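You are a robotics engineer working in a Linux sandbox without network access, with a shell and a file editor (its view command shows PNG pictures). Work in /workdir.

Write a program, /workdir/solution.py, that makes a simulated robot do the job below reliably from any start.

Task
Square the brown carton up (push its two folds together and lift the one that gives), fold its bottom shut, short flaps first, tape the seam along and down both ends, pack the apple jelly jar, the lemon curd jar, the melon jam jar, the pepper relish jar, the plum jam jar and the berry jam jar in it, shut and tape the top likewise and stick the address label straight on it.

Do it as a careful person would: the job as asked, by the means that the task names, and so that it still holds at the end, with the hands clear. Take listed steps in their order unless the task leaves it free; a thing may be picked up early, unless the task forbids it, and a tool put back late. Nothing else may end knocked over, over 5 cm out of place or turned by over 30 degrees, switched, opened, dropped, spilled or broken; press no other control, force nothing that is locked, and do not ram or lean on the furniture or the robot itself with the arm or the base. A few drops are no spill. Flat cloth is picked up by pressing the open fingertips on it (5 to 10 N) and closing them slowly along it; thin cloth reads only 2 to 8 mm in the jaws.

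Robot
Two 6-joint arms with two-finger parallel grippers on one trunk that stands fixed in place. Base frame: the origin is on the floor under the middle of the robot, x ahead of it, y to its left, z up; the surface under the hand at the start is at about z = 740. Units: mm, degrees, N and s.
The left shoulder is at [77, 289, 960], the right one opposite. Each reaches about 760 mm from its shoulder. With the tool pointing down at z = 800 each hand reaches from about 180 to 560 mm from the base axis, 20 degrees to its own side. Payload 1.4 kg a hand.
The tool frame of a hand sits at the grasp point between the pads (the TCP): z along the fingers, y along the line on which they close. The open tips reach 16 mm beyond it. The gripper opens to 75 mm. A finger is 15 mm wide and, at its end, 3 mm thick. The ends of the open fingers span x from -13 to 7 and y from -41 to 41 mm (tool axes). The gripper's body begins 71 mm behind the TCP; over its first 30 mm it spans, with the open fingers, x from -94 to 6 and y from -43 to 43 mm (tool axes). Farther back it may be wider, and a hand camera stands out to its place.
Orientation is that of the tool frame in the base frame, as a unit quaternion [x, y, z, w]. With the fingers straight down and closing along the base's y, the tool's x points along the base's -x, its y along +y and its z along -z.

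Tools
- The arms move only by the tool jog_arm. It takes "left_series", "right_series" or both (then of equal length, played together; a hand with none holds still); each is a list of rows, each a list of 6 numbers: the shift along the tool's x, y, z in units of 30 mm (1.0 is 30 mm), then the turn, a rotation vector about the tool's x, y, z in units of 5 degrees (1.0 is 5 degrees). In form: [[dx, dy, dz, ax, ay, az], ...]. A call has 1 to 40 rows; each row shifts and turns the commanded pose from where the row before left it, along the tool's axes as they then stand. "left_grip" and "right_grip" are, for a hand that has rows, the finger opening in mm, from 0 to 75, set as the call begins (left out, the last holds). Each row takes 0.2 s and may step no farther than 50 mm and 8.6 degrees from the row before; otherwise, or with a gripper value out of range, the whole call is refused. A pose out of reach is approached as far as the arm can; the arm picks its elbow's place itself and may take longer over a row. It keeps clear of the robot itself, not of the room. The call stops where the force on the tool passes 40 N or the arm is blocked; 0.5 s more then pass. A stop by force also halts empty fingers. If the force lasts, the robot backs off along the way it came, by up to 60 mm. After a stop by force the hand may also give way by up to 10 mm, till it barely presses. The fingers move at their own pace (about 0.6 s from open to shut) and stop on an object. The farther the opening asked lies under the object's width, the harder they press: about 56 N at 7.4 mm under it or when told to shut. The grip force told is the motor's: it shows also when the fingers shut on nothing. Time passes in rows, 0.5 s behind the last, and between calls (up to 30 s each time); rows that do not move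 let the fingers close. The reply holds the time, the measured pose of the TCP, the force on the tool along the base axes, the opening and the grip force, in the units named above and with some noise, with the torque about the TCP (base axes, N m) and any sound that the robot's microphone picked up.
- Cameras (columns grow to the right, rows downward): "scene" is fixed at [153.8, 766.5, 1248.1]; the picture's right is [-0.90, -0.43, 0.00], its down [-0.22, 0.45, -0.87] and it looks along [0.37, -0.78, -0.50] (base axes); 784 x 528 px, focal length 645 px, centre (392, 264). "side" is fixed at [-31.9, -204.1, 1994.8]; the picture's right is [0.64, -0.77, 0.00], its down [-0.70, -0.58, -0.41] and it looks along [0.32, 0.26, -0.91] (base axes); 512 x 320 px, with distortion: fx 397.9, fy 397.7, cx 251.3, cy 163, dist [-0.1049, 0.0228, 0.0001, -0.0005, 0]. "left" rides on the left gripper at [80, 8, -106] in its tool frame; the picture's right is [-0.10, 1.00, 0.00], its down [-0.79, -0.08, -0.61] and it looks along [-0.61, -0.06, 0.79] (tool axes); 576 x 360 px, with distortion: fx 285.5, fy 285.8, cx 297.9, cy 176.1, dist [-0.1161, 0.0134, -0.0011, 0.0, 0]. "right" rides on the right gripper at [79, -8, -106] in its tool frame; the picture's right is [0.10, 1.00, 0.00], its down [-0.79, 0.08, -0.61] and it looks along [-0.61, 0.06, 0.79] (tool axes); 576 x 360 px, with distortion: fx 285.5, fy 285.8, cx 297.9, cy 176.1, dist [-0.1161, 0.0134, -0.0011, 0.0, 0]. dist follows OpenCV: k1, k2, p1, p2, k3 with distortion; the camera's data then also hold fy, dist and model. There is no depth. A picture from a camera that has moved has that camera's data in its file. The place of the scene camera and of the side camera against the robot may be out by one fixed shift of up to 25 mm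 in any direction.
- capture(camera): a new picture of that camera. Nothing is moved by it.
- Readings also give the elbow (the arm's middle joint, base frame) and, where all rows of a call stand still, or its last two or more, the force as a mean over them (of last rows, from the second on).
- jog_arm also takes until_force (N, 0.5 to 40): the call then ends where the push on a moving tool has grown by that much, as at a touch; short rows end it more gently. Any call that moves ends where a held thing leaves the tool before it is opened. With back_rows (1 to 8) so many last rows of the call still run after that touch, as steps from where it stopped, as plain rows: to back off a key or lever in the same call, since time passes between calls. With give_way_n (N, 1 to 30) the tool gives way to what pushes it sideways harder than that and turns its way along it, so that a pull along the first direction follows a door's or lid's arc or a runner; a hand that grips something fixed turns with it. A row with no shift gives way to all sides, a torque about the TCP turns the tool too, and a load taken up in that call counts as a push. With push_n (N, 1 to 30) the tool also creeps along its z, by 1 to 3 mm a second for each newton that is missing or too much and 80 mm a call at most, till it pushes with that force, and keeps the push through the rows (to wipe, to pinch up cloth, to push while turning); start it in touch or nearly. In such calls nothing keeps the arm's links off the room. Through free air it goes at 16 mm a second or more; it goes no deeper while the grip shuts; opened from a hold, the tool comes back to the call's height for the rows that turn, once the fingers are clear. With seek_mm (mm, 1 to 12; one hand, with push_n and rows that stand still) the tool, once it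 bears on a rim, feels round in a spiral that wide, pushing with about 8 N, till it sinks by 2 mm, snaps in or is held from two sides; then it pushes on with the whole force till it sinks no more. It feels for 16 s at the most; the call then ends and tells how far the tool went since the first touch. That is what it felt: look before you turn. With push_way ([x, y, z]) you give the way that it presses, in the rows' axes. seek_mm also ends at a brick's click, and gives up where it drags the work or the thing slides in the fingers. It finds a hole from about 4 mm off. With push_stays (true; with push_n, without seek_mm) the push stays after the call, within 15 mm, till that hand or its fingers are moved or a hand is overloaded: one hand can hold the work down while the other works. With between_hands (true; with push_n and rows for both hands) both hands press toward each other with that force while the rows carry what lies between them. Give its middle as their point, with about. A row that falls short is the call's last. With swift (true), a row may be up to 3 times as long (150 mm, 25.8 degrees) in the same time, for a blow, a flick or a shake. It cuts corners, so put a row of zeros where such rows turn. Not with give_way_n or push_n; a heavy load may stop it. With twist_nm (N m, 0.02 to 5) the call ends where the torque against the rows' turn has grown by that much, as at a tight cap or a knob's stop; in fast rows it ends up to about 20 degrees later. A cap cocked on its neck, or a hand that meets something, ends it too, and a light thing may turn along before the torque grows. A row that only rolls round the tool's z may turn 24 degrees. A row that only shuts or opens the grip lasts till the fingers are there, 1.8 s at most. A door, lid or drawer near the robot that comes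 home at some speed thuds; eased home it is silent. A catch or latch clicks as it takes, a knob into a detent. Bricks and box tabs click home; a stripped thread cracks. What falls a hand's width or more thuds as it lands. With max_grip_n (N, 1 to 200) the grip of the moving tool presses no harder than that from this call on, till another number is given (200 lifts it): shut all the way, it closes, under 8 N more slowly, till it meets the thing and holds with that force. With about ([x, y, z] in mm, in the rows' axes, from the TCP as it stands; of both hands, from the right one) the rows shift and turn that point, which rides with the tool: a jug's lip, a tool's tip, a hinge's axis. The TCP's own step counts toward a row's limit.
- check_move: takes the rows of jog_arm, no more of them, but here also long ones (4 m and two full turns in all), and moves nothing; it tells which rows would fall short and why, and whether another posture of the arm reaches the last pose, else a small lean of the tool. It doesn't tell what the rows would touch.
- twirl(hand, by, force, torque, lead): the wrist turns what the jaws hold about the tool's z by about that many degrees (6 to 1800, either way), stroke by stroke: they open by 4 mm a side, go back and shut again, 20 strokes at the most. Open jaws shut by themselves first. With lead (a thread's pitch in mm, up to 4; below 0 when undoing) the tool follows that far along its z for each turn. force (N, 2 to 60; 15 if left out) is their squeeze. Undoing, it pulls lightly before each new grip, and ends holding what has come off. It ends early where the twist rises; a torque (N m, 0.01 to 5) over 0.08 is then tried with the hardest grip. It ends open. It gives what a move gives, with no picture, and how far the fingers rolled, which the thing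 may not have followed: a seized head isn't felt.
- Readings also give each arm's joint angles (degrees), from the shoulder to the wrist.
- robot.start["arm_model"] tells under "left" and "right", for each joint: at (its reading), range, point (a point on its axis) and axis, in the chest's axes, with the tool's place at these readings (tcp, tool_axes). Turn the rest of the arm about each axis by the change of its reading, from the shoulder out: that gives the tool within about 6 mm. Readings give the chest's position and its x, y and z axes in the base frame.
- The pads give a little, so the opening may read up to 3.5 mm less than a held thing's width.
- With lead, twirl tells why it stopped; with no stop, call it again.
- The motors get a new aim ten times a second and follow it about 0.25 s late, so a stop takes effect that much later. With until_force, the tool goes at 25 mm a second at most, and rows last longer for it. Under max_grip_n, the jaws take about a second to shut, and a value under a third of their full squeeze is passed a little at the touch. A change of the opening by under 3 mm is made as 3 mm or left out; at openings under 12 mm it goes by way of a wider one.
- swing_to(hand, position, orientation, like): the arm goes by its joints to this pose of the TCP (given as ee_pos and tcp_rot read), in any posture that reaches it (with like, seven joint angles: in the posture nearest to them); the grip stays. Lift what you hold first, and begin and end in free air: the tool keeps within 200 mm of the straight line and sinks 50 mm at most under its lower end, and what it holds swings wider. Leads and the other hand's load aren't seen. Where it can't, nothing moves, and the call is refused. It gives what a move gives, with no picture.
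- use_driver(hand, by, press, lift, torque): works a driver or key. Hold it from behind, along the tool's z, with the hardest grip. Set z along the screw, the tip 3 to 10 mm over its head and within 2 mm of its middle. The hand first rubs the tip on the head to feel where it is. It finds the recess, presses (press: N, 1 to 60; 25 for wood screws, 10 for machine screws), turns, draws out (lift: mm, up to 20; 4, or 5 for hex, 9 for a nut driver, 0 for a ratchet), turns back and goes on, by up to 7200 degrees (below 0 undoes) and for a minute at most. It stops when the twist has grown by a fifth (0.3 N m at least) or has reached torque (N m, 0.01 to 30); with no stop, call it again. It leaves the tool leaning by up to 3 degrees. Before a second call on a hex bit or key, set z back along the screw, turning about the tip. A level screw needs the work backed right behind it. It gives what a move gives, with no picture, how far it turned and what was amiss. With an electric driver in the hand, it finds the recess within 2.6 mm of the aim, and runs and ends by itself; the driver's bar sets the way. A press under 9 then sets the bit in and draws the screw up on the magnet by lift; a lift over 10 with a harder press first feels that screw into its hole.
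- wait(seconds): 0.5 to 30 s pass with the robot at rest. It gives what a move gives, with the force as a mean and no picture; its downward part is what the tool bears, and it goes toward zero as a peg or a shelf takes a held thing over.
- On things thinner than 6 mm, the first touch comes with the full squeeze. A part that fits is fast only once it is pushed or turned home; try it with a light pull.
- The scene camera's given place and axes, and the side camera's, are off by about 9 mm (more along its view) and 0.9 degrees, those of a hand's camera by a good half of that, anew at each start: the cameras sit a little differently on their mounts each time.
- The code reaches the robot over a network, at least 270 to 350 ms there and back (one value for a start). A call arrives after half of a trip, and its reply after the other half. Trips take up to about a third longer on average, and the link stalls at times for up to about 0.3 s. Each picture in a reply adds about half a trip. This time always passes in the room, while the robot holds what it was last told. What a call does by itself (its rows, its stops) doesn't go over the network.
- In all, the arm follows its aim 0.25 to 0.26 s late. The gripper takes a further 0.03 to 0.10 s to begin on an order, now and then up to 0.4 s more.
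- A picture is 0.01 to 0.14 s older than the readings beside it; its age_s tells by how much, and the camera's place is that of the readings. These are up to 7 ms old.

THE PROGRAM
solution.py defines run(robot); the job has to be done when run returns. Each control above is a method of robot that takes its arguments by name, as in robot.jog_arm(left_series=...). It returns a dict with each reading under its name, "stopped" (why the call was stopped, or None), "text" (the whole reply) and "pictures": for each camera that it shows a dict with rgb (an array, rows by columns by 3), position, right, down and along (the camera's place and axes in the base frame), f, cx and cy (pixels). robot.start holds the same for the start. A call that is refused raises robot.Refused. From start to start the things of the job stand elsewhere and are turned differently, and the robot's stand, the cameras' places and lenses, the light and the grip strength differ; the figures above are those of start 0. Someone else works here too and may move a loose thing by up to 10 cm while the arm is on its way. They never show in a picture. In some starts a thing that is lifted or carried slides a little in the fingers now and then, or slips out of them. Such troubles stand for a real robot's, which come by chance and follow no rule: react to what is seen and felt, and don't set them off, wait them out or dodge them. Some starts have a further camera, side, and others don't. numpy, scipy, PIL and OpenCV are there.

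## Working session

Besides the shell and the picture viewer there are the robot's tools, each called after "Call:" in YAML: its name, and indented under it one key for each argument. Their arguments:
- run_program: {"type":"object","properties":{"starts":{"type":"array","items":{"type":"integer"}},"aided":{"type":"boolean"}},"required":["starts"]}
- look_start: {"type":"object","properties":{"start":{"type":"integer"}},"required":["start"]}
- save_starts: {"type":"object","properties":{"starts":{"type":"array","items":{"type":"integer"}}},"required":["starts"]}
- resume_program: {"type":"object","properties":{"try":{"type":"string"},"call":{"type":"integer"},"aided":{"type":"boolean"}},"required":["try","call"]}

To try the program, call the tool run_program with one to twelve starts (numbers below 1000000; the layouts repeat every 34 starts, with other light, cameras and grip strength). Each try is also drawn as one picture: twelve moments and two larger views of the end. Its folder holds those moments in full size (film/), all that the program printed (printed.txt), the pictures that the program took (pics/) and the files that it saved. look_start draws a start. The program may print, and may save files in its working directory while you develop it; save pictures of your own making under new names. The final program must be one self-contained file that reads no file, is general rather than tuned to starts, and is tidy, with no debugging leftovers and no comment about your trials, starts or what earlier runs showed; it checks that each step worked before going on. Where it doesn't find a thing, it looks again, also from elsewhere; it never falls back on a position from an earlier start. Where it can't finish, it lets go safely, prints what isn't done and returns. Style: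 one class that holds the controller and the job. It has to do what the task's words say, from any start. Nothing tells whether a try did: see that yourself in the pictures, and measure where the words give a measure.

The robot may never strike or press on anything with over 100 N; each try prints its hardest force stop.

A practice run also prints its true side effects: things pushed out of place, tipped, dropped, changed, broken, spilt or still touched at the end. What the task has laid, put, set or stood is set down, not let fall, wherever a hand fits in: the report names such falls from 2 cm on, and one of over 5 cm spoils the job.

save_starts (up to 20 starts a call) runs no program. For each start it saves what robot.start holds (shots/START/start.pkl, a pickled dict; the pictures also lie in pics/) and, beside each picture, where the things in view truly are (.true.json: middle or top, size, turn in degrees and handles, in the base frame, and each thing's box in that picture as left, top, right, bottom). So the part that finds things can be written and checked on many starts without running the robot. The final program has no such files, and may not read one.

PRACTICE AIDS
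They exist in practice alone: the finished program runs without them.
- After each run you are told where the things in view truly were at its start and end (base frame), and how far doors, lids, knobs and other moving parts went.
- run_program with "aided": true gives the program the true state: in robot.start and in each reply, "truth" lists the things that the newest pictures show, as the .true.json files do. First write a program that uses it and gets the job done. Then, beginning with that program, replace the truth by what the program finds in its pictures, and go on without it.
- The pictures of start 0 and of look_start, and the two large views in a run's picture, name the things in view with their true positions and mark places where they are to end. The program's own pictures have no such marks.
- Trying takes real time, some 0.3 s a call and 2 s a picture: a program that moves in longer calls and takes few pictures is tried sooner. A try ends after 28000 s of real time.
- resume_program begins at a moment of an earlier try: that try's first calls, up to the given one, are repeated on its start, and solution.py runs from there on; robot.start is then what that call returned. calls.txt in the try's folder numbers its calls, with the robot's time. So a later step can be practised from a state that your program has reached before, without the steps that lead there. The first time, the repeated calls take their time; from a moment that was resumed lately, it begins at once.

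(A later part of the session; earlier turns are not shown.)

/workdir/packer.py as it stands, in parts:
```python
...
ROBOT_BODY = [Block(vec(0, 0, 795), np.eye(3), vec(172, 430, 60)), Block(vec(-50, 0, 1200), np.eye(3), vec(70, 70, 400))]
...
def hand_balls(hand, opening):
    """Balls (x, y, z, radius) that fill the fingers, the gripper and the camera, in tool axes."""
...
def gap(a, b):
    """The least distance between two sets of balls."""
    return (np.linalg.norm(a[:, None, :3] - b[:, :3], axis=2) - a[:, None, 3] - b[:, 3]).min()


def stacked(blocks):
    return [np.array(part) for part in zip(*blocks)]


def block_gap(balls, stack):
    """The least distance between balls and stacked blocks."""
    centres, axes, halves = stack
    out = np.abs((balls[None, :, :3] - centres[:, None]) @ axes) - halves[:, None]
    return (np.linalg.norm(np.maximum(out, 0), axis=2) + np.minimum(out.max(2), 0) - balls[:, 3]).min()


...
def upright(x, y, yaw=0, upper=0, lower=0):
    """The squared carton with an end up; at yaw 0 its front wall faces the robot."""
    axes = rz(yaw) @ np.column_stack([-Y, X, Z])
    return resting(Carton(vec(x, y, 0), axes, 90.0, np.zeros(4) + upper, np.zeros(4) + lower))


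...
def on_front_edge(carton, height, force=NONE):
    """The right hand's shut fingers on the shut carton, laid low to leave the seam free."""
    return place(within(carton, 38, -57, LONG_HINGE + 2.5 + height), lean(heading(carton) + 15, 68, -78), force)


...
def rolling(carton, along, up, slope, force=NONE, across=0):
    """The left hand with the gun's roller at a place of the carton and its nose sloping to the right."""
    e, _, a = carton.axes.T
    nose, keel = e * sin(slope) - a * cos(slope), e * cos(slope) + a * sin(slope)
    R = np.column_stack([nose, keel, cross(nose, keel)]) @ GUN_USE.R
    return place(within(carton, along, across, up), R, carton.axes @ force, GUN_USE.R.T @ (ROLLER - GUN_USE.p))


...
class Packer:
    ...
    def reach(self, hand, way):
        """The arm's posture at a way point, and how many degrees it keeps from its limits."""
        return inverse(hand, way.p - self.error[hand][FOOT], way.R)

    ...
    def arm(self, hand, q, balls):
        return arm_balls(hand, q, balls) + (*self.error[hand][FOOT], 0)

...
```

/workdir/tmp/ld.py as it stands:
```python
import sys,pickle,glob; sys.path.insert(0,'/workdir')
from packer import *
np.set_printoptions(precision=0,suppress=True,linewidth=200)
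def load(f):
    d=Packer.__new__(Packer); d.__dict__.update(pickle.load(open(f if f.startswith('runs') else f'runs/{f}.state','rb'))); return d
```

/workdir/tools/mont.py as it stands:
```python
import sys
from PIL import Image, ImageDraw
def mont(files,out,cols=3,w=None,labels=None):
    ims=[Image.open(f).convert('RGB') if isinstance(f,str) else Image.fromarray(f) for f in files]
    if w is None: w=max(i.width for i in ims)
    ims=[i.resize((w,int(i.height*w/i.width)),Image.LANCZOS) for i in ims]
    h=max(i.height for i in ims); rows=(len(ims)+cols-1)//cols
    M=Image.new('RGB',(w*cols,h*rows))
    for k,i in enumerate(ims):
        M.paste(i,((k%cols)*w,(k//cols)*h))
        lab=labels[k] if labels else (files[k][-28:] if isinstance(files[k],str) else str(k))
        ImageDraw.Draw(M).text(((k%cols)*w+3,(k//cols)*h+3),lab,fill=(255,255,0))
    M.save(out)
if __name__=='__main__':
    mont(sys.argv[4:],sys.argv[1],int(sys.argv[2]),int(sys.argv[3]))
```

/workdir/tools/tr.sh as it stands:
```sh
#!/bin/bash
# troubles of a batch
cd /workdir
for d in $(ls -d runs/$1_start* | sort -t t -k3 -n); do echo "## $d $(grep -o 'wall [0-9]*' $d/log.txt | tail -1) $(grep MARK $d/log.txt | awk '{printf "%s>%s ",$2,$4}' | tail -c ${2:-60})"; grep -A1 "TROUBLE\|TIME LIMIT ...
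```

```bash
cd /workdir; ls runs/129_start123 | head -20; head -c 1200 runs/129_start123/calls.txt; echo; for s in 113 114 116; do grep -n -i -B4 -A2 "limit" runs/129_start$s/calls.txt | cut -c1-260 | head -12; echo; done; cat tools/pic.py
```

```text
calls.txt
film
film.png
pics
printed.txt
solution.py
1 2.6 s jog_arm
2 6.3 s jog_arm
3 6.7 s capture
4 10.9 s jog_arm
5 12.1 s jog_arm
6 12.4 s capture
7 17.1 s jog_arm
8 18.4 s jog_arm
9 18.7 s capture
10 23.0 s jog_arm
11 24.2 s jog_arm
12 24.6 s capture
13 33.0 s jog_arm
14 34.2 s jog_arm
15 34.6 s capture
16 43.1 s jog_arm
17 44.4 s jog_arm
18 44.7 s capture
19 54.0 s jog_arm
20 55.4 s jog_arm
21 56.6 s jog_arm
22 56.9 s capture
23 66.3 s jog_arm
24 67.9 s jog_arm
25 69.2 s jog_arm
26 69.5 s capture
27 78.7 s jog_arm
28 79.8 s jog_arm
29 81.0 s jog_arm
30 81.3 s capture
31 85.8 s jog_arm
32 87.0 s jog_arm
33 87.4 s capture
34 94.3 s jog_arm
35 98.7 s jog_arm
36 99.9 s jog_arm
37 100.3 s capture
38 104.5 s jog_arm
39 105.8 s jog_arm
40 106.2 s capture
41 110.7 s jog_arm
42 112.0 s jog_arm
43 112.3 s capture
44 116.8 s jog_arm
45 118.1 s jog_arm
46 118.5 s capture
47 122.4 s jog_arm
48 123.7 s jog_arm
49 124.0 s capture
50 128.1 s jog_arm
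51 129.4 s jog_arm
52 129.8 s capture
53 136.7 s jog_arm
54 137.9 s jog_arm
55 138.2 s capture
56 144.4 s jog_arm
57 145.6 s jog_arm
58 146.0 s capture
59 149.9 s jog_arm
60 151.3 s jog_arm
61 151.7 s capture
62 158.8 s jog_arm
63 159.2 s capture
64 179.6 s jog_arm
65 180.9 s jog_arm
66 181.2 s ca



"""pic.py width cols run_start:call[,call] ... -> tmp/m.png (the capture at or just before these calls)"""
import sys,glob,os; sys.path.insert(0,'/workdir/tools')
from mont import mont
def pics(run):
    calls=[int(l.split()[0].rstrip(':.')) for l in open(f'/workdir/runs/{run}/calls.txt') if 'capture' in l]
    files=sorted((f for f in glob.glob(f'/workdir/runs/{run}/pics/*.png') if not os.path.basename(f).startswith('000_')),key=lambda f:int(os.path.basename(f).split('_')[0]))
    return dict(zip(calls[len(calls)-len(files):],files))
if __name__=='__main__':
    F=[];L=[]
    for a in sys.argv[3:]:
        run,cs=a.split(':'); P=pics(run)
        for c in map(int,cs.split(',')):
            k=max(k for k in P if k<=c); F.append(P[k]); L.append(f'{run} {k}')
    mont(F,'/workdir/tmp/m.png',int(sys.argv[2]),int(sys.argv[1]),L)
```

View /workdir/runs/129_start123/film.png

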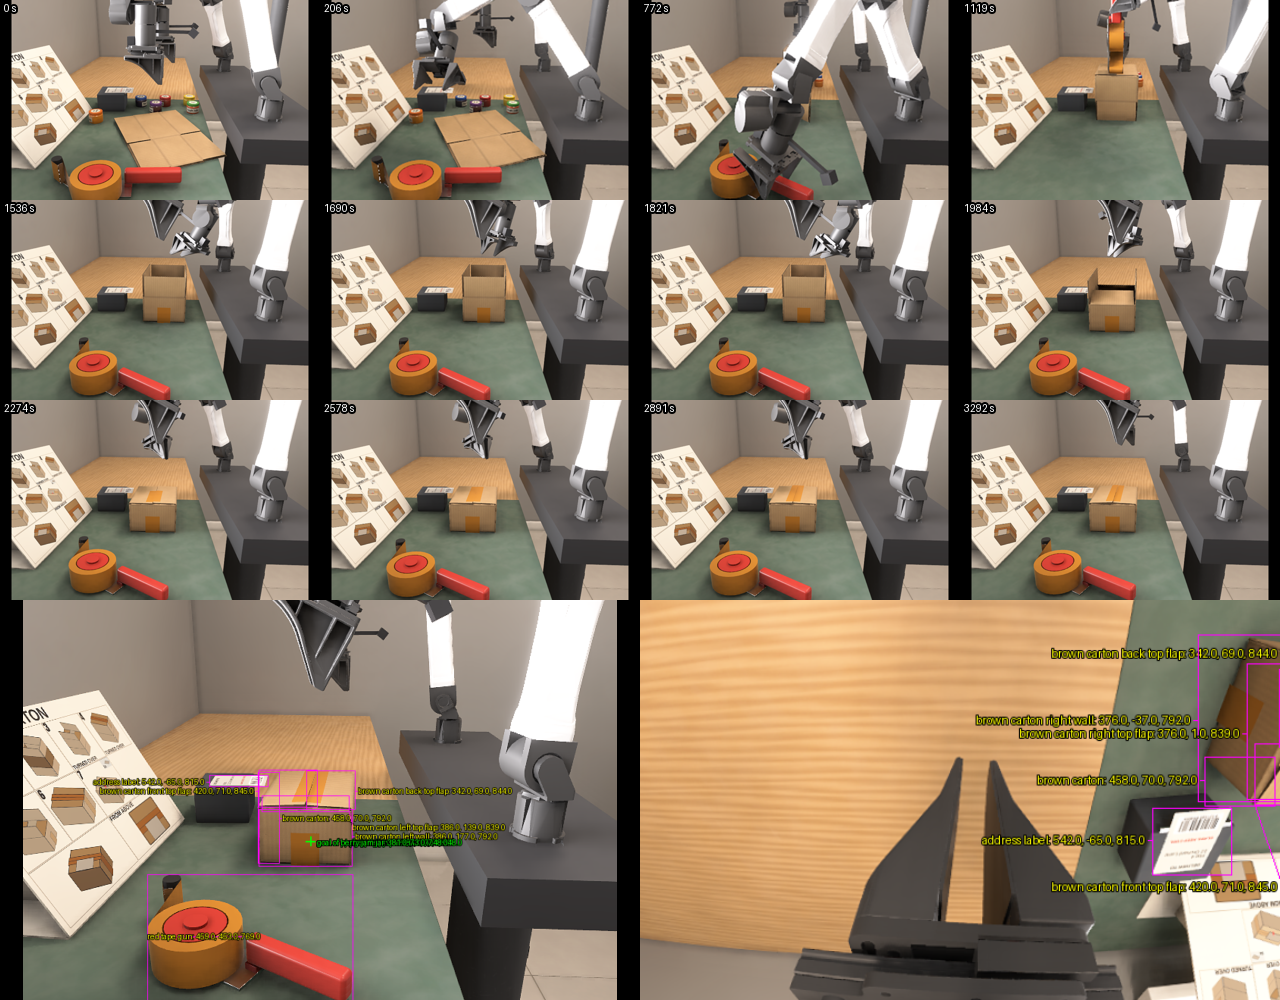

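View /workdir/runs/129_start115/film.png

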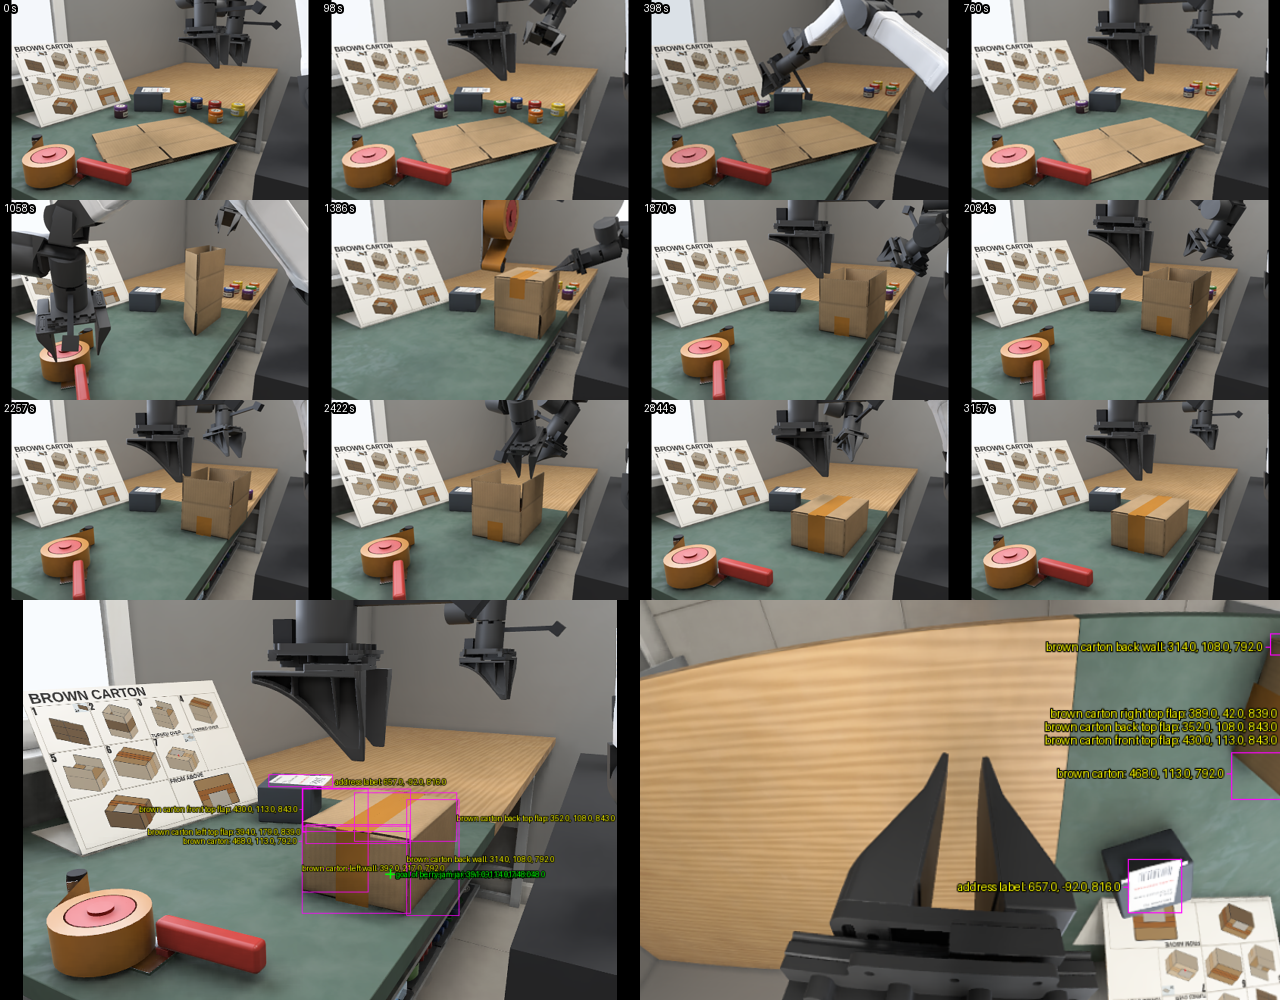

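```bash
cd /workdir && f(){ awk -v a=$2 -v b=$3 '$2>=a&&$2<=b{printf "%s:%s:%s ",$1,$2,substr($4,1,3)}END{print ""}' runs/129_start$1/calls.txt; }; echo 123; f 123 2150 2360; echo 124; f 124 1900 2060; echo 113; f 113 440 560; echo 114; f 114 550 610; echo 116; f 116 490 550; echo 115; f 115 360 800; ls runs/129_start123/film; ls runs/129_start123/pics | tail -5; sed -n 120,150p dev.py | cut -c1-260
```

```text
123
799:2150.2:jog 800:2151.5:jog 801:2151.8:cap 802:2152.3:cap 803:2156.2:jog 804:2157.5:jog 805:2157.8:cap 806:2158.3:cap 807:2165.6:jog 808:2167.1:jog 809:2168.6:jog 810:2171.0:jog 811:2172.4:jog 812:2173.9:jog 813:2180.2:jog 814:2181.7:jog 815:2184.1:jog 816:2185.1:jog 817:2189.2:jog 818:2191.1:jog 819:2194.9:jog 820:2196.7:jog 821:2198.4:jog 822:2206.5:jog 823:2207.9:jog 824:2216.8:jog 825:2217.9:swi 826:2219.0:swi 827:2220.2:jog 828:2221.9:jog 829:2228.9:jog 830:2230.3:jog 831:2232.0:jog 832:2233.9:jog 833:2237.0:jog 834:2238.9:jog 835:2242.0:jog 836:2247.6:jog 837:2255.2:jog 838:2259.6:jog 839:2260.8:jog 840:2261.1:cap 841:2266.5:jog 842:2271.9:jog 843:2273.2:jog 844:2273.5:cap 845:2274.1:cap 846:2280.1:jog 847:2280.4:cap 848:2283.7:jog 849:2285.8:jog 850:2287.6:jog 851:2296.7:jog 852:2299.1:jog 853:2300.6:jog 854:2301.9:jog 855:2310.9:jog 856:2314.2:jog 857:2315.7:jog 858:2318.1:jog 859:2319.1:jog 860:2323.3:jog 861:2325.2:jog 862:2329.1:jog 863:2330.7:jog 864:2332.4:jog 865:2340.7:jog 866:2342.2:jog 867:2350.9:jog 868:2352.0:swi 869:2353.1:swi 870:2354.4:jog 871:2356.2:jog 
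124
680:1901.4:jog 681:1902.9:jog 682:1907.8:jog 683:1911.6:jog 684:1916.3:jog 685:1917.6:jog 686:1918.0:cap 687:1918.5:cap 688:1924.8:jog 689:1926.2:jog 690:1928.7:jog 691:1930.2:jog 692:1931.7:jog 693:1938.0:jog 694:1940.2:jog 695:1942.1:jog 696:1946.2:jog 697:1948.1:jog 698:1952.0:jog 699:1953.7:jog 700:1955.3:jog 701:1963.5:jog 702:1964.9:jog 703:1973.8:jog 704:1974.9:jog 705:1976.3:jog 706:1978.5:jog 707:1980.0:jog 708:1983.9:jog 709:1985.4:jog 710:1990.5:jog 711:1993.7:jog 712:2001.3:jog 713:2007.3:jog 714:2008.7:jog 715:2010.4:jog 716:2012.9:jog 717:2014.8:jog 718:2018.2:jog 719:2019.5:jog 720:2019.8:cap 721:2021.3:jog 722:2030.4:jog 723:2031.8:jog 724:2032.2:cap 725:2035.5:jog 726:2037.0:jog 727:2039.0:jog 728:2040.9:jog 729:2044.2:jog 730:2045.7:jog 731:2047.1:jog 732:2048.8:jog 733:2051.3:jog 734:2053.1:jog 735:2058.5:jog 736:2059.7:jog 
113
170:443.7:jog 171:448.5:jog 172:449.7:jog 173:450.0:cap 174:457.5:jog 175:463.0:jog 176:464.4:jog 177:465.8:jog 178:469.1:jog 179:470.6:jog 180:473.8:jog 181:475.2:jog 182:476.7:jog 183:478.8:jog 184:483.6:jog 185:487.2:jog 186:488.4:jog 187:488.8:cap 188:495.3:jog 189:499.4:jog 190:501.2:jog 191:502.6:jog 192:504.1:jog 193:505.7:jog 194:506.8:swi 195:507.8:swi 196:509.6:jog 197:512.7:jog 198:515.3:jog 199:518.3:jog 200:522.2:jog 201:526.1:jog 202:536.0:jog 203:541.7:jog 204:543.0:jog 205:543.5:cap 206:552.2:jog 207:557.1:jog 208:558.5:jog 209:560.0:jog 
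114
200:550.2:jog 201:551.7:jog 202:555.3:jog 203:556.8:jog 204:558.4:jog 205:560.5:jog 206:565.8:jog 207:569.6:jog 208:570.9:jog 209:571.3:cap 210:577.5:jog 211:582.1:jog 212:584.0:jog 213:585.5:jog 214:587.1:jog 215:588.9:jog 216:590.0:swi 217:591.1:swi 218:593.0:jog 219:596.2:jog 220:598.1:jog 221:601.3:jog 222:604.7:jog 223:608.9:jog 
116
188:491.5:jog 189:493.0:jog 190:496.3:jog 191:497.9:jog 192:501.4:jog 193:503.0:jog 194:504.5:jog 195:506.7:jog 196:510.9:jog 197:515.0:jog 198:516.4:jog 199:516.8:cap 200:523.2:jog 201:527.6:jog 202:529.5:jog 203:531.1:jog 204:532.6:jog 205:534.2:jog 206:535.3:swi 207:536.5:swi 208:538.4:jog 209:541.5:jog 210:543.4:jog 211:546.5:jog 
115
148:361.4:jog 149:363.3:jog 150:370.3:jog 151:371.8:jog 152:373.4:jog 153:375.2:jog 154:377.3:jog 155:377.6:cap 156:381.4:jog 157:388.9:jog 158:390.1:jog 159:390.5:cap 160:398.1:jog 161:399.6:jog 162:399.9:cap 163:405.5:jog 164:406.7:jog 165:407.0:cap 166:413.2:jog 167:414.6:jog 168:416.1:jog 169:416.4:cap 170:418.9:jog 171:420.4:jog 172:421.8:jog 173:423.3:jog 174:425.5:jog 175:426.6:swi 176:427.6:swi 177:429.2:jog 178:432.2:jog 179:434.0:jog 180:440.2:jog 181:441.6:jog 182:443.6:jog 183:450.6:jog 184:451.9:jog 185:452.2:cap 186:457.2:jog 187:458.6:jog 188:460.0:jog 189:460.3:cap 190:465.1:jog 191:466.4:jog 192:466.7:cap 193:471.4:jog 194:472.9:jog 195:474.3:jog 196:475.7:jog 197:476.0:cap 198:480.8:jog 199:482.0:jog 200:482.3:cap 201:487.1:jog 202:488.6:jog 203:490.0:jog 204:491.4:jog 205:493.7:jog 206:495.1:jog 207:496.6:jog 208:498.1:jog 209:500.4:jog 210:501.4:swi 211:502.5:swi 212:504.2:jog 213:505.9:jog 214:508.9:jog 215:510.2:jog 216:515.7:jog 217:518.2:jog 218:525.6:jog 219:526.8:jog 220:527.1:cap 221:532.6:jog 222:534.0:jog 223:534.3:cap 224:536.8:jog 225:538.3:jog 226:540.5:jog 227:541.9:jog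 228:543.3:jog 229:545.3:jog 230:546.3:swi 231:547.4:swi 232:549.0:jog 233:552.0:jog 234:553.7:jog 235:559.4:jog 236:560.6:jog 237:562.7:jog 238:569.9:jog 239:571.2:jog 240:571.5:cap 241:576.8:jog 242:577.2:cap 243:582.8:jog 244:584.0:jog 245:584.3:cap 246:589.0:jog 247:590.5:jog 248:591.9:jog 249:592.2:cap 250:597.0:jog 251:598.2:jog 252:598.5:cap 253:603.3:jog 254:605.0:jog 255:606.5:jog 256:608.7:jog 257:610.1:jog 258:611.6:jog 259:613.1:jog 260:615.6:jog 261:616.6:swi 262:617.7:swi 263:619.3:jog 264:620.9:jog 265:623.9:jog 266:625.2:jog 267:630.8:jog 268:633.2:jog 269:640.4:jog 270:641.7:jog 271:642.0:cap 272:647.1:jog 273:648.6:jog 274:648.9:cap 275:651.4:jog 276:652.8:jog 277:654.3:jog 278:655.7:jog 279:658.0:jog 280:659.1:swi 281:660.1:swi 282:661.8:jog 283:664.8:jog 284:666.5:jog 285:672.0:jog 286:673.3:jog 287:675.6:jog 288:682.6:jog 289:683.9:jog 290:684.2:cap 291:689.3:jog 292:690.7:jog 293:692.1:jog 294:692.4:cap 295:694.9:jog 296:696.3:jog 297:697.8:jog 298:699.4:jog 299:701.6:jog 300:703.0:jog 301:704.5:jog 302:706.0:jog 303:707.0:swi 304:708.1:swi 305:709.7:jog 306:712.8:jog 307:714.4:jog 308:720.1:jog 309:721.3:jog 310:723.6:jog 311:730.6:jog 312:731.8:jog 313:732.2:cap 314:737.3:jog 315:738.7:jog 316:739.0:cap 317:741.5:jog 318:742.9:jog 319:744.3:jog 320:746.2:jog 321:747.4:swi 322:748.4:swi 323:750.0:jog 324:753.1:jog 325:754.7:jog 326:760.0:jog 327:761.2:jog 328:763.2:jog 329:770.2:jog 330:771.5:jog 331:771.8:cap 332:779.9:jog 333:781.3:jog 334:781.6:cap 335:784.1:jog 336:785.5:jog 337:787.8:jog 338:789.2:jog 339:792.6:jog 340:794.5:jog 341:796.3:jog 
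00_0s.png
01_206s.png
02_772s.png
03_1119s.png
04_1536s.png
05_1690s.png
06_1821s.png
07_1984s.png
08_2274s.png
09_2578s.png
10_2891s.png
11_3292s.png
955_scene.png
957_left.json
957_left.png
997_left.json
997_left.png
    def play(s,aims,*a,**k):
        if time.time()-T0>s.options.get('limit',4500): log('TIME LIMIT'); raise Stop()
        super().play(aims,*a,**k)
        if s.options.get('verbose') and s.robot.n>=s.options.get('since',0):
            where=[f'{f.name}:{f.lineno}' for f in traceback.extract_stack()[::-1] if f.filename.endswith('packer.py') and f.name not in('move','go','play','feel','settle','travel','rest','grip')][:1]
            log('      ',s.robot.n,*where,*[f'{h[0]} {s.point(h,s.way[h].at)} miss {s.miss(h)} op {s.opening(h)}' for h in aims])
            if (s.options['verbose']>1 or s.index in s.options.get('watch',())) and any(s.way[h].force.any() or s.holding for h in aims): s.tell('')
    def go(s,hand,*ways,**k):
        if s.options.get('split') and len(ways)>1 and (s.holding or any(w.force.any() for w in ways)):
            for w in ways[:-1]: super().go(hand,w,**{**k,'exact':False})
            ways=ways[-1:]
        super().go(hand,*ways,**k)
    def move(s,paths,**k):
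        n=max(map(len,paths.values()))
        if s.options.get('split')==2 and len(paths)>1 and n>1 and any(w.force.any() for p in paths.values() for w in p):
            for i in range(n):
                super().move({h:[p[min(i,len(p)-1)]] for h,p in paths.items()},**k)
                if s.options.get('hands'): [s.robot.capture(camera=h) for h in HANDS]
        else: super().move(paths,**k)
    def mark(s,name):
        s.reading=s.robot.wait(seconds=0.5); s.save(name); log('MARK',name,'call',s.calls,'t',s.reading['clock'])
    def save(s,name):
        s.calls=s.robot.n; s.T=s.robot.T; s.reading={k:v for k,v in s.reading.items() if k not in('pictures','truth')}; s.clock=s.robot.clock
        pickle.dump({k:v for k,v in s.__dict__.items() if k not in('robot','seen','options')},open(name+'.state','wb'))
    def seek(s,*a):
        super().seek(*a); s.save(f'{s.index}_{s.robot.n}')
    def steps(s):
        def wrapped(k,text,step):
            def f():
                if k>=s.options.get('upto',99): raise Stop()
                log('==',k,text); t=time.process_time(); step(); s.tell('end'); s.index=k+1; log('   cpu',time.process_time()-t,'wall',round(time.time()-T0)); s.mark(str(k+1))
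```

```bash
cd /workdir && grep -h -n "tape:\|roll_on" runs/128_start85/log.txt | tail -22 | cut -c1-150; grep -h "square_up\|follow" runs/128_start85/log.txt | cut -c1-220; tools/tr.sh 128 | grep -i -E "square|held up" | cut -c1-200
```

```text
592:       431 tape:2144 l [369.2 205.2 974.7] miss [ 1.6 -0.5 -1.8] op 21.8
593:       432 tape:2145 r [332.7 -96.6 981.9] miss [ 0.3 -0.9  1.4] op 0.0
976:       751 roll_on_top:2075 l [397.   95.4 855.6] miss [-6.2  3.4 -2.9] op 21.8
977:       752 roll_on_top:2075 l [400.   92.6 855.7] miss [-3.2  0.6  0.1] op 21.8
980:       753 roll_on_top:2077 l [402.4 154.  856.1] miss [-3.5 -6.   0.3] op 21.8
981:       754 roll_on_top:2079 l [404.4 164.  855.3] miss [-1.7  0.1 -2.4] op 21.8
996:       763 tape:2124 r [340.3  35.2 873. ] miss [-1.3 -0.   0.5] op 0.0
997:       764 tape:2125 r [339.9  31.9 850. ] miss [-1.8 -3.3  2.5] op 0.0
998:       765 tape:2125 r [340.   31.7 850.2] miss [-1.6 -3.5  0.1] op 0.0
1000:       766 tape:2128 r [339.8  33.3 850.2] miss [-1.9 -1.9  0. ] op 0.0
1001:       767 tape:2129 l [395.6 -64.3 797.5] miss [-2.  -0.8  2. ] op 21.8
1002:       768 tape:2129 l [397.8 -66.5 797.4] miss [ 0.2 -3.1  1.9] op 21.8
1003:       769 tape:2129 l [398.4 -64.5 797.1] miss [ 0.8 -1.1  1.6] op 21.8
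1010:       774 tape:2135 l [396.8 -26.1 864.4] miss [-1.2  1.3 -3.1] op 21.8
1012:       775 roll_on_top:2075 l [396.1 -21.9 856.2] miss [-1.9  2.5 -2.3] op 21.8
1013:       776 roll_on_top:2075 l [399.1 -22.8 856.1] miss [ 1.   1.6 -0.2] op 21.8
1016:       777 roll_on_top:2077 l [396.5 154.4 856. ] miss [-3.5 -6.1 -0. ] op 21.8
1017:       778 roll_on_top:2079 l [398.9 164.6 855.1] miss [-1.2  0.1 -3. ] op 21.8
1018:       779 tape:2138 l [403.3 205.7 823.8] miss [ 2.7  1.1 -3.2] op 21.8
1019:       780 tape:2138 l [399.5 203.7 827.2] miss [-1.1 -0.9  0.1] op 21.8
1028:       785 tape:2144 l [405.3 332.2 906. ] miss [ 3.3 -0.4  2.5] op 21.8
1029:       786 tape:2145 r [340.4  36.6 907.2] miss [-1.2  1.4 -0.3] op 0.0
       247 square_up:1843 l [448.6 272.  792.3] miss [-3.6 -0.6 -1.7] op 4.1
       248 square_up:1843 r [ 464.8 -110.4  799.6] miss [3.8 0.9 0.9] op 19.0
       249 square_up:1844 l [448.8 269.7 756.4] miss [-3.5 -0.9  0.4] op 4.1 r [ 465.3 -107.1  763.9] miss [4.3 2.2 3.2] op 19.0
       250 square_up:1845 l [453.5 271.3 755.8] miss [ 1.2  0.8 -0.2] op 4.1 r [ 460.4 -108.7  759.6] miss [-0.6  0.7 -1.1] op 19.0
       251 square_up:1846 l [451.3 271.7 745.6] miss [-1.   3.2  1.6] op 3.8 r [ 458.2 -109.2  750.8] miss [-2.8 -1.9  2.1] op 19.0
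       252 square_up:1846 l [451.2 271.8 745.7] miss [-1.1  3.3  0.1] op 3.8 r [ 458.4 -109.5  751. ] miss [-2.6 -2.1  0.1] op 19.0
       253 square_up:1849 l [449.6 249.1 746.4] miss [-3.2  0.5  0.7] op 3.6 r [ 457.9 -110.   750.8] miss [-3.  -2.7 -0.2] op 18.7
       254 follow:1860 l [451.6 248.5 746.9] miss [-1.2 -0.6  1.2] op 3.1 r [ 472.9 -103.5  807.8] miss [12.1 -5.5 -1.7] op 18.5
       255 follow:1860 l [451.7 248.4 747. ] miss [-1.  -0.8  1.3] op 2.9 r [ 473.9 -100.4  812.1] miss [13.2 -2.4  2.6] op 18.5
       256 follow:1860 l [447.6 234.5 754.7] miss [-5.4 -4.5 -3. ] op 3.8 r [460.9  50.2 899.4] miss [ 3.4 10.7 10.8] op 19.0
       258 square_up:1870 l [453.4 263.8 844.7] miss [ 1.  -0.3 -2.9] op 4.1 r [ 465.2 -111.4  944.1] miss [ 4.2 -1.  -4.5] op 19.0
```

```bash
cd /workdir && python tools/pic.py 520 3 129_start123:801,802,805,806,844,845 && cp tmp/m.png tmp/m1.png; python tools/pic.py 520 3 129_start115:162,165,169,189,197,223 && cp tmp/m.png tmp/m2.png; cat > tmp/chk.py <<'E'
import sys,glob; sys.path.insert(0,'/workdir'); sys.path.insert(0,'/workdir/tmp')
from ld import *
s=load('128_start89/7'); print(s.places)
for x,y,h in ((381,72,-3),(375,72,-3),(391,113,-1),(404,70,-3),(421,69,2)):
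    c=upright(x,y,h,90,90); s.carton=c
    for st in ((-105,75,25),(-130,70,40),(-132,36,50),(-121,0,50)):
        w=rolling(c,*st); q,m=s.reach('left',w); arm=s.arm('left',q,hand_balls('left',22))
        qr=s.reach('right',on_front_edge(c,0))[0]
        print((x,y,h),st,w.p,q,round(m),'body',round(block_gap(arm[:-3],stacked(ROBOT_BODY))),'self',round(gap(arm[:-14],arm[-4:])),'other',round(gap(arm,s.arm('right',qr,hand_balls('right',0)))))
E
python tmp/chk.py; ls -d runs/*_start{13,47,81,21,55}
```

```text
{'table edge': array([190.,  -0.,   0.]), 'leaflet': array([664., 210.,  -3.]), 'gun': array([467., 465., -30.]), 'label': array([541., -67.,   3.]), 'lemon curd': array([ 443., -410.,    0.]), 'plum jam': array([ 363., -411.,    0.]), 'apple jelly': array([ 362., -493.,    0.]), 'melon jam': array([ 286., -407.,    0.]), 'pepper relish': array([ 276., -580.,    0.]), 'berry jam': array([ 279., -499.,    0.])}
(381, 72, -3) (-105, 75, 25) [ 397.  233. 1070.] [  7. -35. 141.  -2.  88.  25.] 34 body 96 self 162 other 127
(381, 72, -3) (-130, 70, 40) [ 401.  308. 1043.] [-20. -29. 148. -15.  58.  34.] 27 body 100 self 147 other 163
(381, 72, -3) (-132, 36, 50) [403. 340. 988.] [-30. -14. 156. -39.  47.  42.] 19 body 59 self 145 other 164
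(381, 72, -3) (-121, 0, 50) [402. 329. 952.] [-27.  -6. 162. -53.  49.  43.] 13 body 40 self 132 other 164
(375, 72, -3) (-105, 75, 25) [ 391.  233. 1070.] [  7. -37. 142.  -1.  88.  25.] 33 body 95 self 158 other 126
(375, 72, -3) (-130, 70, 40) [ 395.  308. 1043.] [-20. -31. 148. -14.  58.  34.] 27 body 97 self 142 other 159
(375, 72, -3) (-132, 36, 50) [397. 340. 988.] [-30. -16. 157. -38.  46.  42.] 18 body 55 self 140 other 161
(375, 72, -3) (-121, 0, 50) [396. 329. 952.] [-28.  -7. 163. -52.  48.  42.] 12 body 35 self 128 other 161
(391, 113, -1) (-105, 75, 25) [ 402.  275. 1070.] [ -4. -35. 141.  -2.  79.  23.] 34 body 97 self 156 other 127
(391, 113, -1) (-130, 70, 40) [ 403.  350. 1043.] [-29. -25. 145. -15.  51.  32.] 30 body 105 self 147 other 140
(391, 113, -1) (-132, 36, 50) [404. 381. 988.] [-37.  -9. 152. -38.  41.  40.] 23 body 74 self 148 other 142
(391, 113, -1) (-121, 0, 50) [403. 370. 952.] [-35.  -2. 158. -51.  43.  41.] 17 body 54 self 146 other 143
(404, 70, -3) (-105, 75, 25) [ 420.  231. 1070.] [  7. -29. 139.  -6.  88.  25.] 36 body 102 self 179 other 128
(404, 70, -3) (-130, 70, 40) [ 424.  306. 1043.] [-17. -23. 145. -18.  61.  34.] 30 body 109 self 165 other 179
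(404, 70, -3) (-132, 36, 50) [426. 338. 988.] [-27.  -9. 152. -41.  50.  43.] 23 body 77 self 162 other 179
(404, 70, -3) (-121, 0, 50) [425. 327. 952.] [-24.  -1. 157. -54.  52.  43.] 18 body 60 self 148 other 177
(421, 69, 2) (-105, 75, 25) [ 423.  231. 1070.] [ 10. -29. 138.  -6.  96.  27.] 37 body 102 self 186 other 131
(421, 69, 2) (-130, 70, 40) [ 421.  306. 1043.] [-15. -27. 147. -18.  68.  36.] 28 body 105 self 167 other 182
(421, 69, 2) (-132, 36, 50) [420. 338. 988.] [-25. -13. 156. -41.  56.  44.] 19 body 62 self 149 other 191
(421, 69, 2) (-121, 0, 50) [420. 327. 952.] [-22.  -4. 161. -55.  58.  45.] 14 body 46 self 135 other 177
runs/082_start13
runs/114_start21
runs/119_start21
runs/122_start21
runs/123_start21
runs/126_start13ls: cannot access 'runs/*_start47': No such file or directory
ls: cannot access 'runs/*_start81': No such file or directory
ls: cannot access 'runs/*_start55': No such file or directory
```

View /workdir/tmp/m1.png

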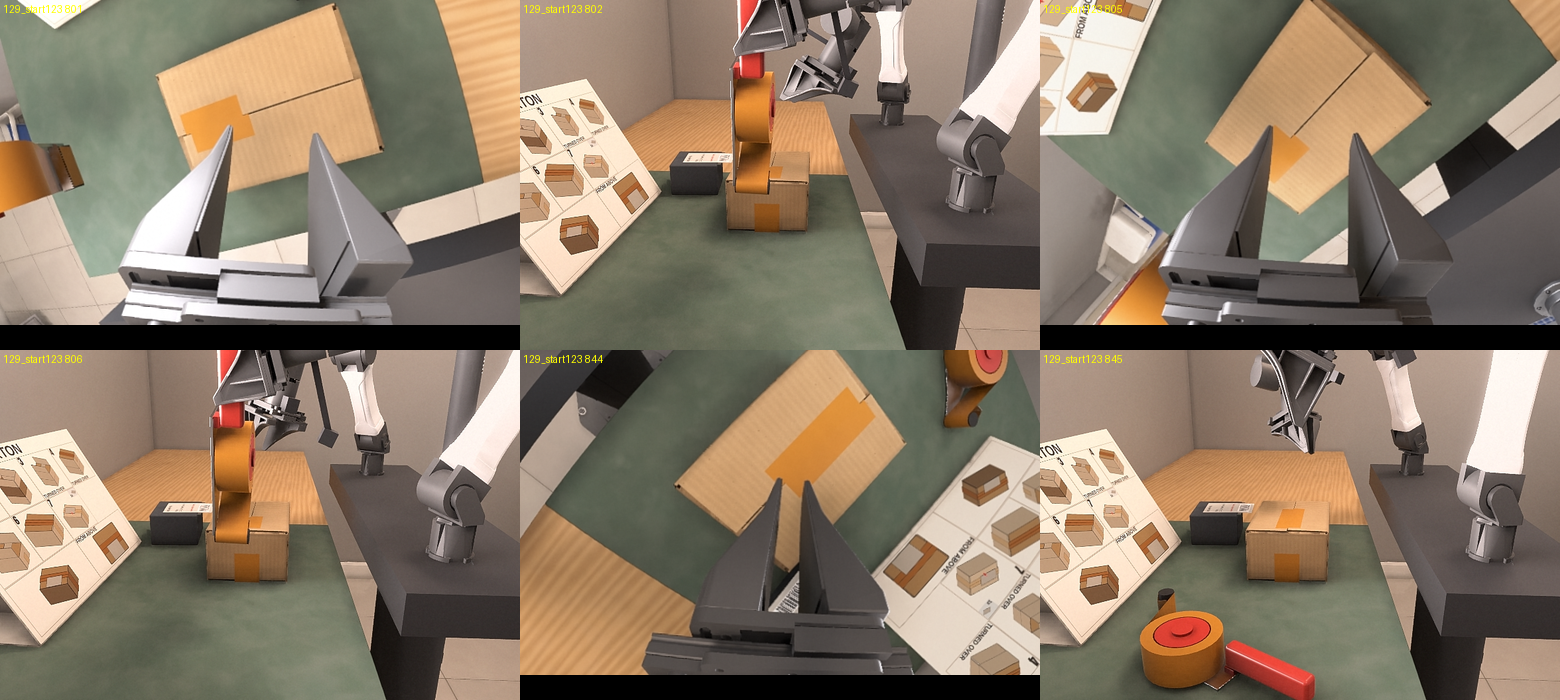

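View /workdir/tmp/m2.png

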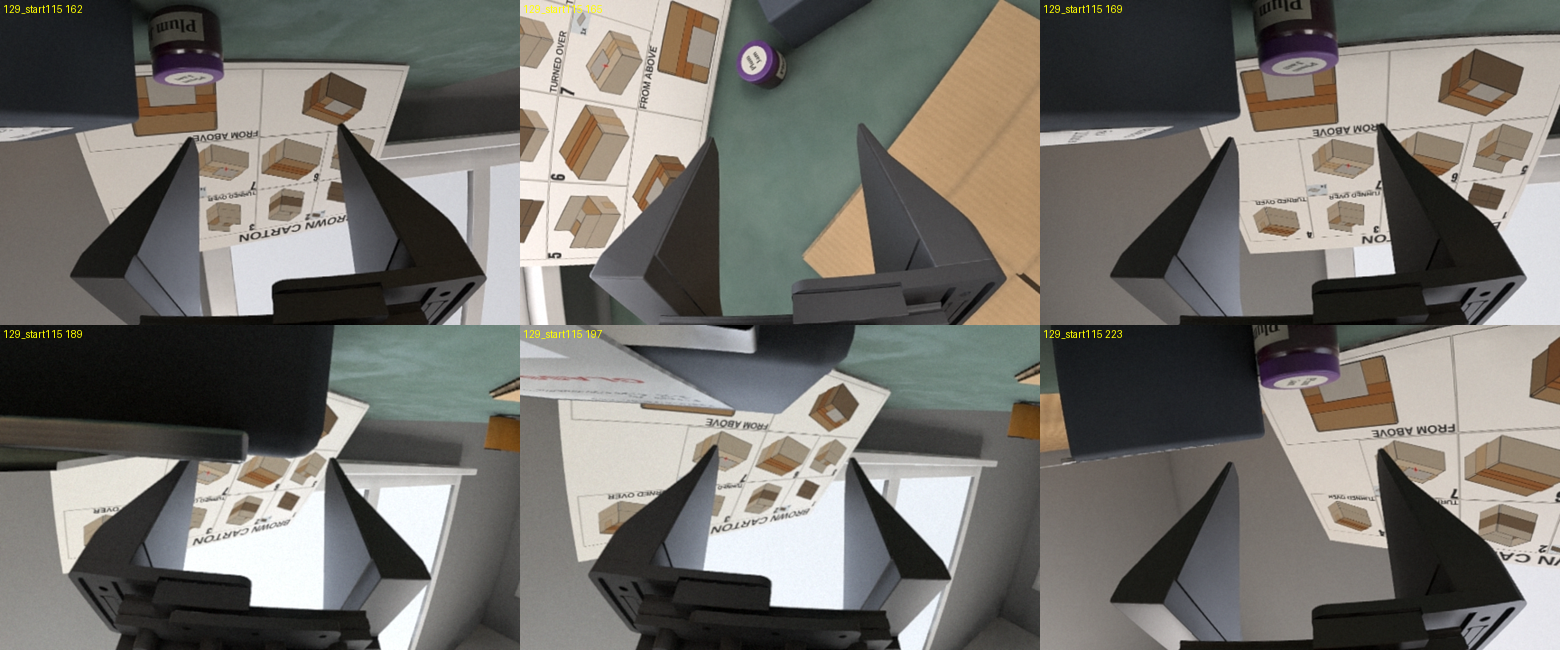

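```bash
cd /workdir && grep -n "plum\|TROUBLE\|^==\|gauge" runs/126_start13/log.txt | head -30 | cut -c1-200; n=$(grep -n "locate plum" runs/126_start13/log.txt | head -1 | cut -d: -f1); sed -n "$((n-3)),$((n+26))p" runs/126_start13/log.txt | cut -c1-170; cat src/38_kinds*.py | head -90; grep -n -A14 "^def card_tone\|^def white_balance\|^def lit_card_tone" src/36_vision*.py
```

```text
1:== 0 find the things
65:   75 vote plum jam 0.96
71:gauge [-2.8  4.3  0.3] app[ 0.1 -0.6  0. ] lem[1.2 0.2 0. ] mel[ 0.5 -0.6  0. ] pep[-0.9  0.1  0. ] plu[-2.3 -0.2  0. ] ber[0.  0.5 0. ] gun[ 1.5  0.6 -1.3] lab[0.1 0.7 0.6] fla[-1.2 -0.7  0.1]
76:== 1 move the jars aside
250:   164 locate plum jam 24 False [688.5  69.5   0. ] moved [0. 0. 0.] err [-2.3 -0.2  0. ]
254:   167 vote plum jam 1.0
261:   167 locate plum jam 36 True [688.6  68.5   0. ] moved [ 0.1 -1.   0. ] err [-2.2 -1.2  0. ]
268:   171 locate plum jam 24 False [688.6  68.5   0. ] moved [0. 0. 0.] err [-2.2 -1.2  0. ]
272:   174 vote plum jam 1.0
280:   174 locate plum jam 36 True [688.2  68.5   0. ] moved [-0.3 -0.   0. ] err [-2.6 -1.2  0. ]
287:   180 take left plum jam 49.9 miss [ 3.3 -0.1  3.2]
296:   188 vote plum jam 0.79
299:   188 locate plum jam 24 True [ 416.4 -301.4    0. ] moved [-3.6 -1.4  0. ] err [2.4 2.5 0. ]
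305:   193 vote plum jam 0.93
309:   193 locate plum jam 24 True [ 412.7 -304.1    0. ] moved [-3.7 -2.7  0. ] err [-1.3 -0.2  0. ]
314:   197 take right plum jam 49.6 miss [ 0.7 -0.9 -1.4]
322:   204 vote plum jam 0.96
325:   204 locate plum jam 24 True [ 325.6 -413.6    0. ] moved [-4.  -3.6  0. ] err [ 0.  -2.2  0. ]
329:== 2 square the carton up
367:== 3 stand the carton up
392:== 4 lay the tape gun ready
416:== 5 fold the bottom's right flap
444:== 6 fold the bottom's left flap
469:== 7 fold the bottom's long flaps
508:== 8 tack the bottom
532:== 9 tape the bottom
581:== 10 tip the carton over
598:== 11 set the carton upright
615:== 12 pack the jars
807:   598 vote plum jam 0.94
   164 jar 0.17 0.14
   164 jar 0.12 0.03
   164 jar 0.09 0.07
   164 locate plum jam 24 False [688.5  69.5   0. ] moved [0. 0. 0.] err [-2.3 -0.2  0. ]
       165 inspect:1303 l [611.3 125.8 913.9] miss [ -1.7   3.4 -14. ] op 75.0
       166 inspect:1304 l [611.1 125.2 914.6] miss [ -1.8   2.7 -13.3] op 75.0
   167 jar 0.83 0.83
   167 vote plum jam 1.0
   167 jar 0.33 0.14
   167 jar 0.3 0.03
   167 jar 0.29 0.1
   167 jar 0.29 0.1
   167 jar 0.28 0.1
   167 jar 0.27 0.1
   167 locate plum jam 36 True [688.6  68.5   0. ] moved [ 0.1 -1.   0. ] err [-2.2 -1.2  0. ]
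       168 approach:1487 l [656.   61.5 840.1] miss [ 0.1 -1.2  2.7] op 75.0
       169 approach:1487 l [656.9  61.3 840.7] miss [ 1.  -1.4  3.3] op 75.0
       170 approach:1487 l [655.7  62.1 836.2] miss [-0.2 -0.7 -1.2] op 75.0
   171 jar 0.44 0.24
   171 jar 0.19 0.1
   171 jar 0.09 0.03
   171 locate plum jam 24 False [688.6  68.5   0. ] moved [0. 0. 0.] err [-2.2 -1.2  0. ]
       172 inspect:1303 l [611.4 123.9 915.3] miss [ -1.6   2.4 -12.6] op 75.0
       173 inspect:1304 l [610.8 123.4 915.5] miss [ -2.2   1.9 -12.4] op 75.0
   174 jar 0.84 0.79
   174 vote plum jam 1.0
   174 jar 0.31 0.07
   174 jar 0.31 0.1
   174 jar 0.29 0.1
   174 jar 0.29 0.1


# A kind of thing at x = y = yaw = 0: what is looked for in pictures, the tone inside that, and the
# blocks that the arms keep clear of.
Kind = namedtuple("Kind", "shape tone solid")

JAR_HUES = {"apple jelly": 112, "lemon curd": 48, "melon jam": 21, "pepper relish": 1, "plum jam": 277, "berry jam": 225}
JAR = Kind(circle(Z * JAR_TOP, 17.2), pale_tone, drum(Z * (TABLE + JAR_TOP) / 2, 24.5, (JAR_TOP - TABLE) / 2))
GUN_MIDDLE = TABLE + 29
HANDLE = Block(vec(-92, -17, GUN_MIDDLE), np.eye(3), vec(59, 11, 20))
HUB = vec(33, 8, TABLE + 54.5)
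KINDS = {
    **dict.fromkeys(JAR_HUES, JAR),
    "flat": Kind(FLAT_OUTLINE, lit_card_tone, (standing((0, 0), 0, (253, 363, 13)),)),
    "gun": Kind(joined(block_shape([HANDLE], 10), circle(HUB, 36)._replace(blocks=drum(HUB, 36, 0.05, 12))), red_tone,
                (HANDLE, standing((33, 8), 0, (105, 105, 58)), standing((112, -28), -42, (100, 50, 58)))),
    "label": Kind(rectangle(Z * LABEL_HEIGHT, LABEL_SIZE), white_tone,
                  (standing((26, 0), 0, (120, 120, 75)), Block(Z * LABEL_HEIGHT, np.eye(3), vec(57, 38, 1)))),
    "stuck label": Kind(rectangle(Z * (TABLE + 2 * LONG_HINGE + CARD), LABEL_SIZE), white_tone, ()),
    "leaflet": Kind(line(vec(0, -210, TABLE), vec(0, 210, TABLE)), green_tone,
                    (Block(vec(68, 0, TABLE + 133), ry(27), vec(6, 220, 155)), standing((120, 0), 0, (200, 440, 30)))),
    "table edge": Kind(line(vec(0, 420, TABLE), vec(0, -180, TABLE)), green_tone, ()),
    "clutter": Kind(None, None, (standing((500, 100), 0, (660, 1200, 95)), standing((800, 100), 0, (320, 1200, 290)))),
}
10:def white_balance(rgb):
11-    """Gains that make a picture's many greyish pixels grey."""
12-    colours = log_colours(rgb)[:, ::4, ::4].reshape(3, -1).T
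13-    colours = colours[(colours.min(1) > 3.3) & (colours.max(1) < 5.4)]
14-    chroma, cast = colours - colours.mean(1, keepdims=True), np.zeros(3)
15-    for width in (0.15, 0.1, 0.08, 0.08):
16-        cast = np.average(chroma, axis=0, weights=np.exp(-((chroma - cast) ** 2).sum(1) / (2 * width ** 2)))
17-    return np.exp(-cast * (1, 0.4, 1))
18-
19-
20-def rectified(picture, gains):
21-    f, centre = float(picture["f"]), vec(picture["cx"], picture["cy"])
22-    rgb = np.clip(picture["rgb"] * np.where(picture["rgb"] > 248, 1, gains), 0, 255).round().astype(np.uint8, order="C")
23-    if picture.get("dist") is not None:
24-        lens, plain = (vec([f, 0, centre[0]], [0, fy, centre[1]], [0, 0, 1]) for fy in (picture.get("fy", f), f))
--
66:def card_tone(rgb, lit=False):
67-    r, g, b = log_colours(rgb)
68-    overexposed = ramp(r, 5.49, 5.54) * ramp(r - b, 0.03, 0.09)
69-    light = ramp(rgb[..., 0] - rgb[..., 2].astype(float), 20, 40) if lit else 1
70-    return np.maximum(ramp(r - g + (g - b) / 2, 0.12, 0.32) * light, overexposed)
71-
72-
73:def lit_card_tone(rgb):
74-    return card_tone(rgb, lit=True)
75-
76-
77-def pale_tone(rgb):
78-    colours = log_colours(rgb) - vec(0.05, 0, -0.05)[:, None, None]
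79-    return ramp(colours.max(0) - colours.min(0), 0.3, 0.1)
80-
81-
82-def white_tone(rgb):
83-    darkest = log_colours(rgb).min(0)
84-    return ramp(darkest - ndimage.maximum_filter(darkest, 31), -0.42, -0.22) * ramp(darkest, 4.2, 4.6)
85-
86-
87-def red_tone(rgb):
```

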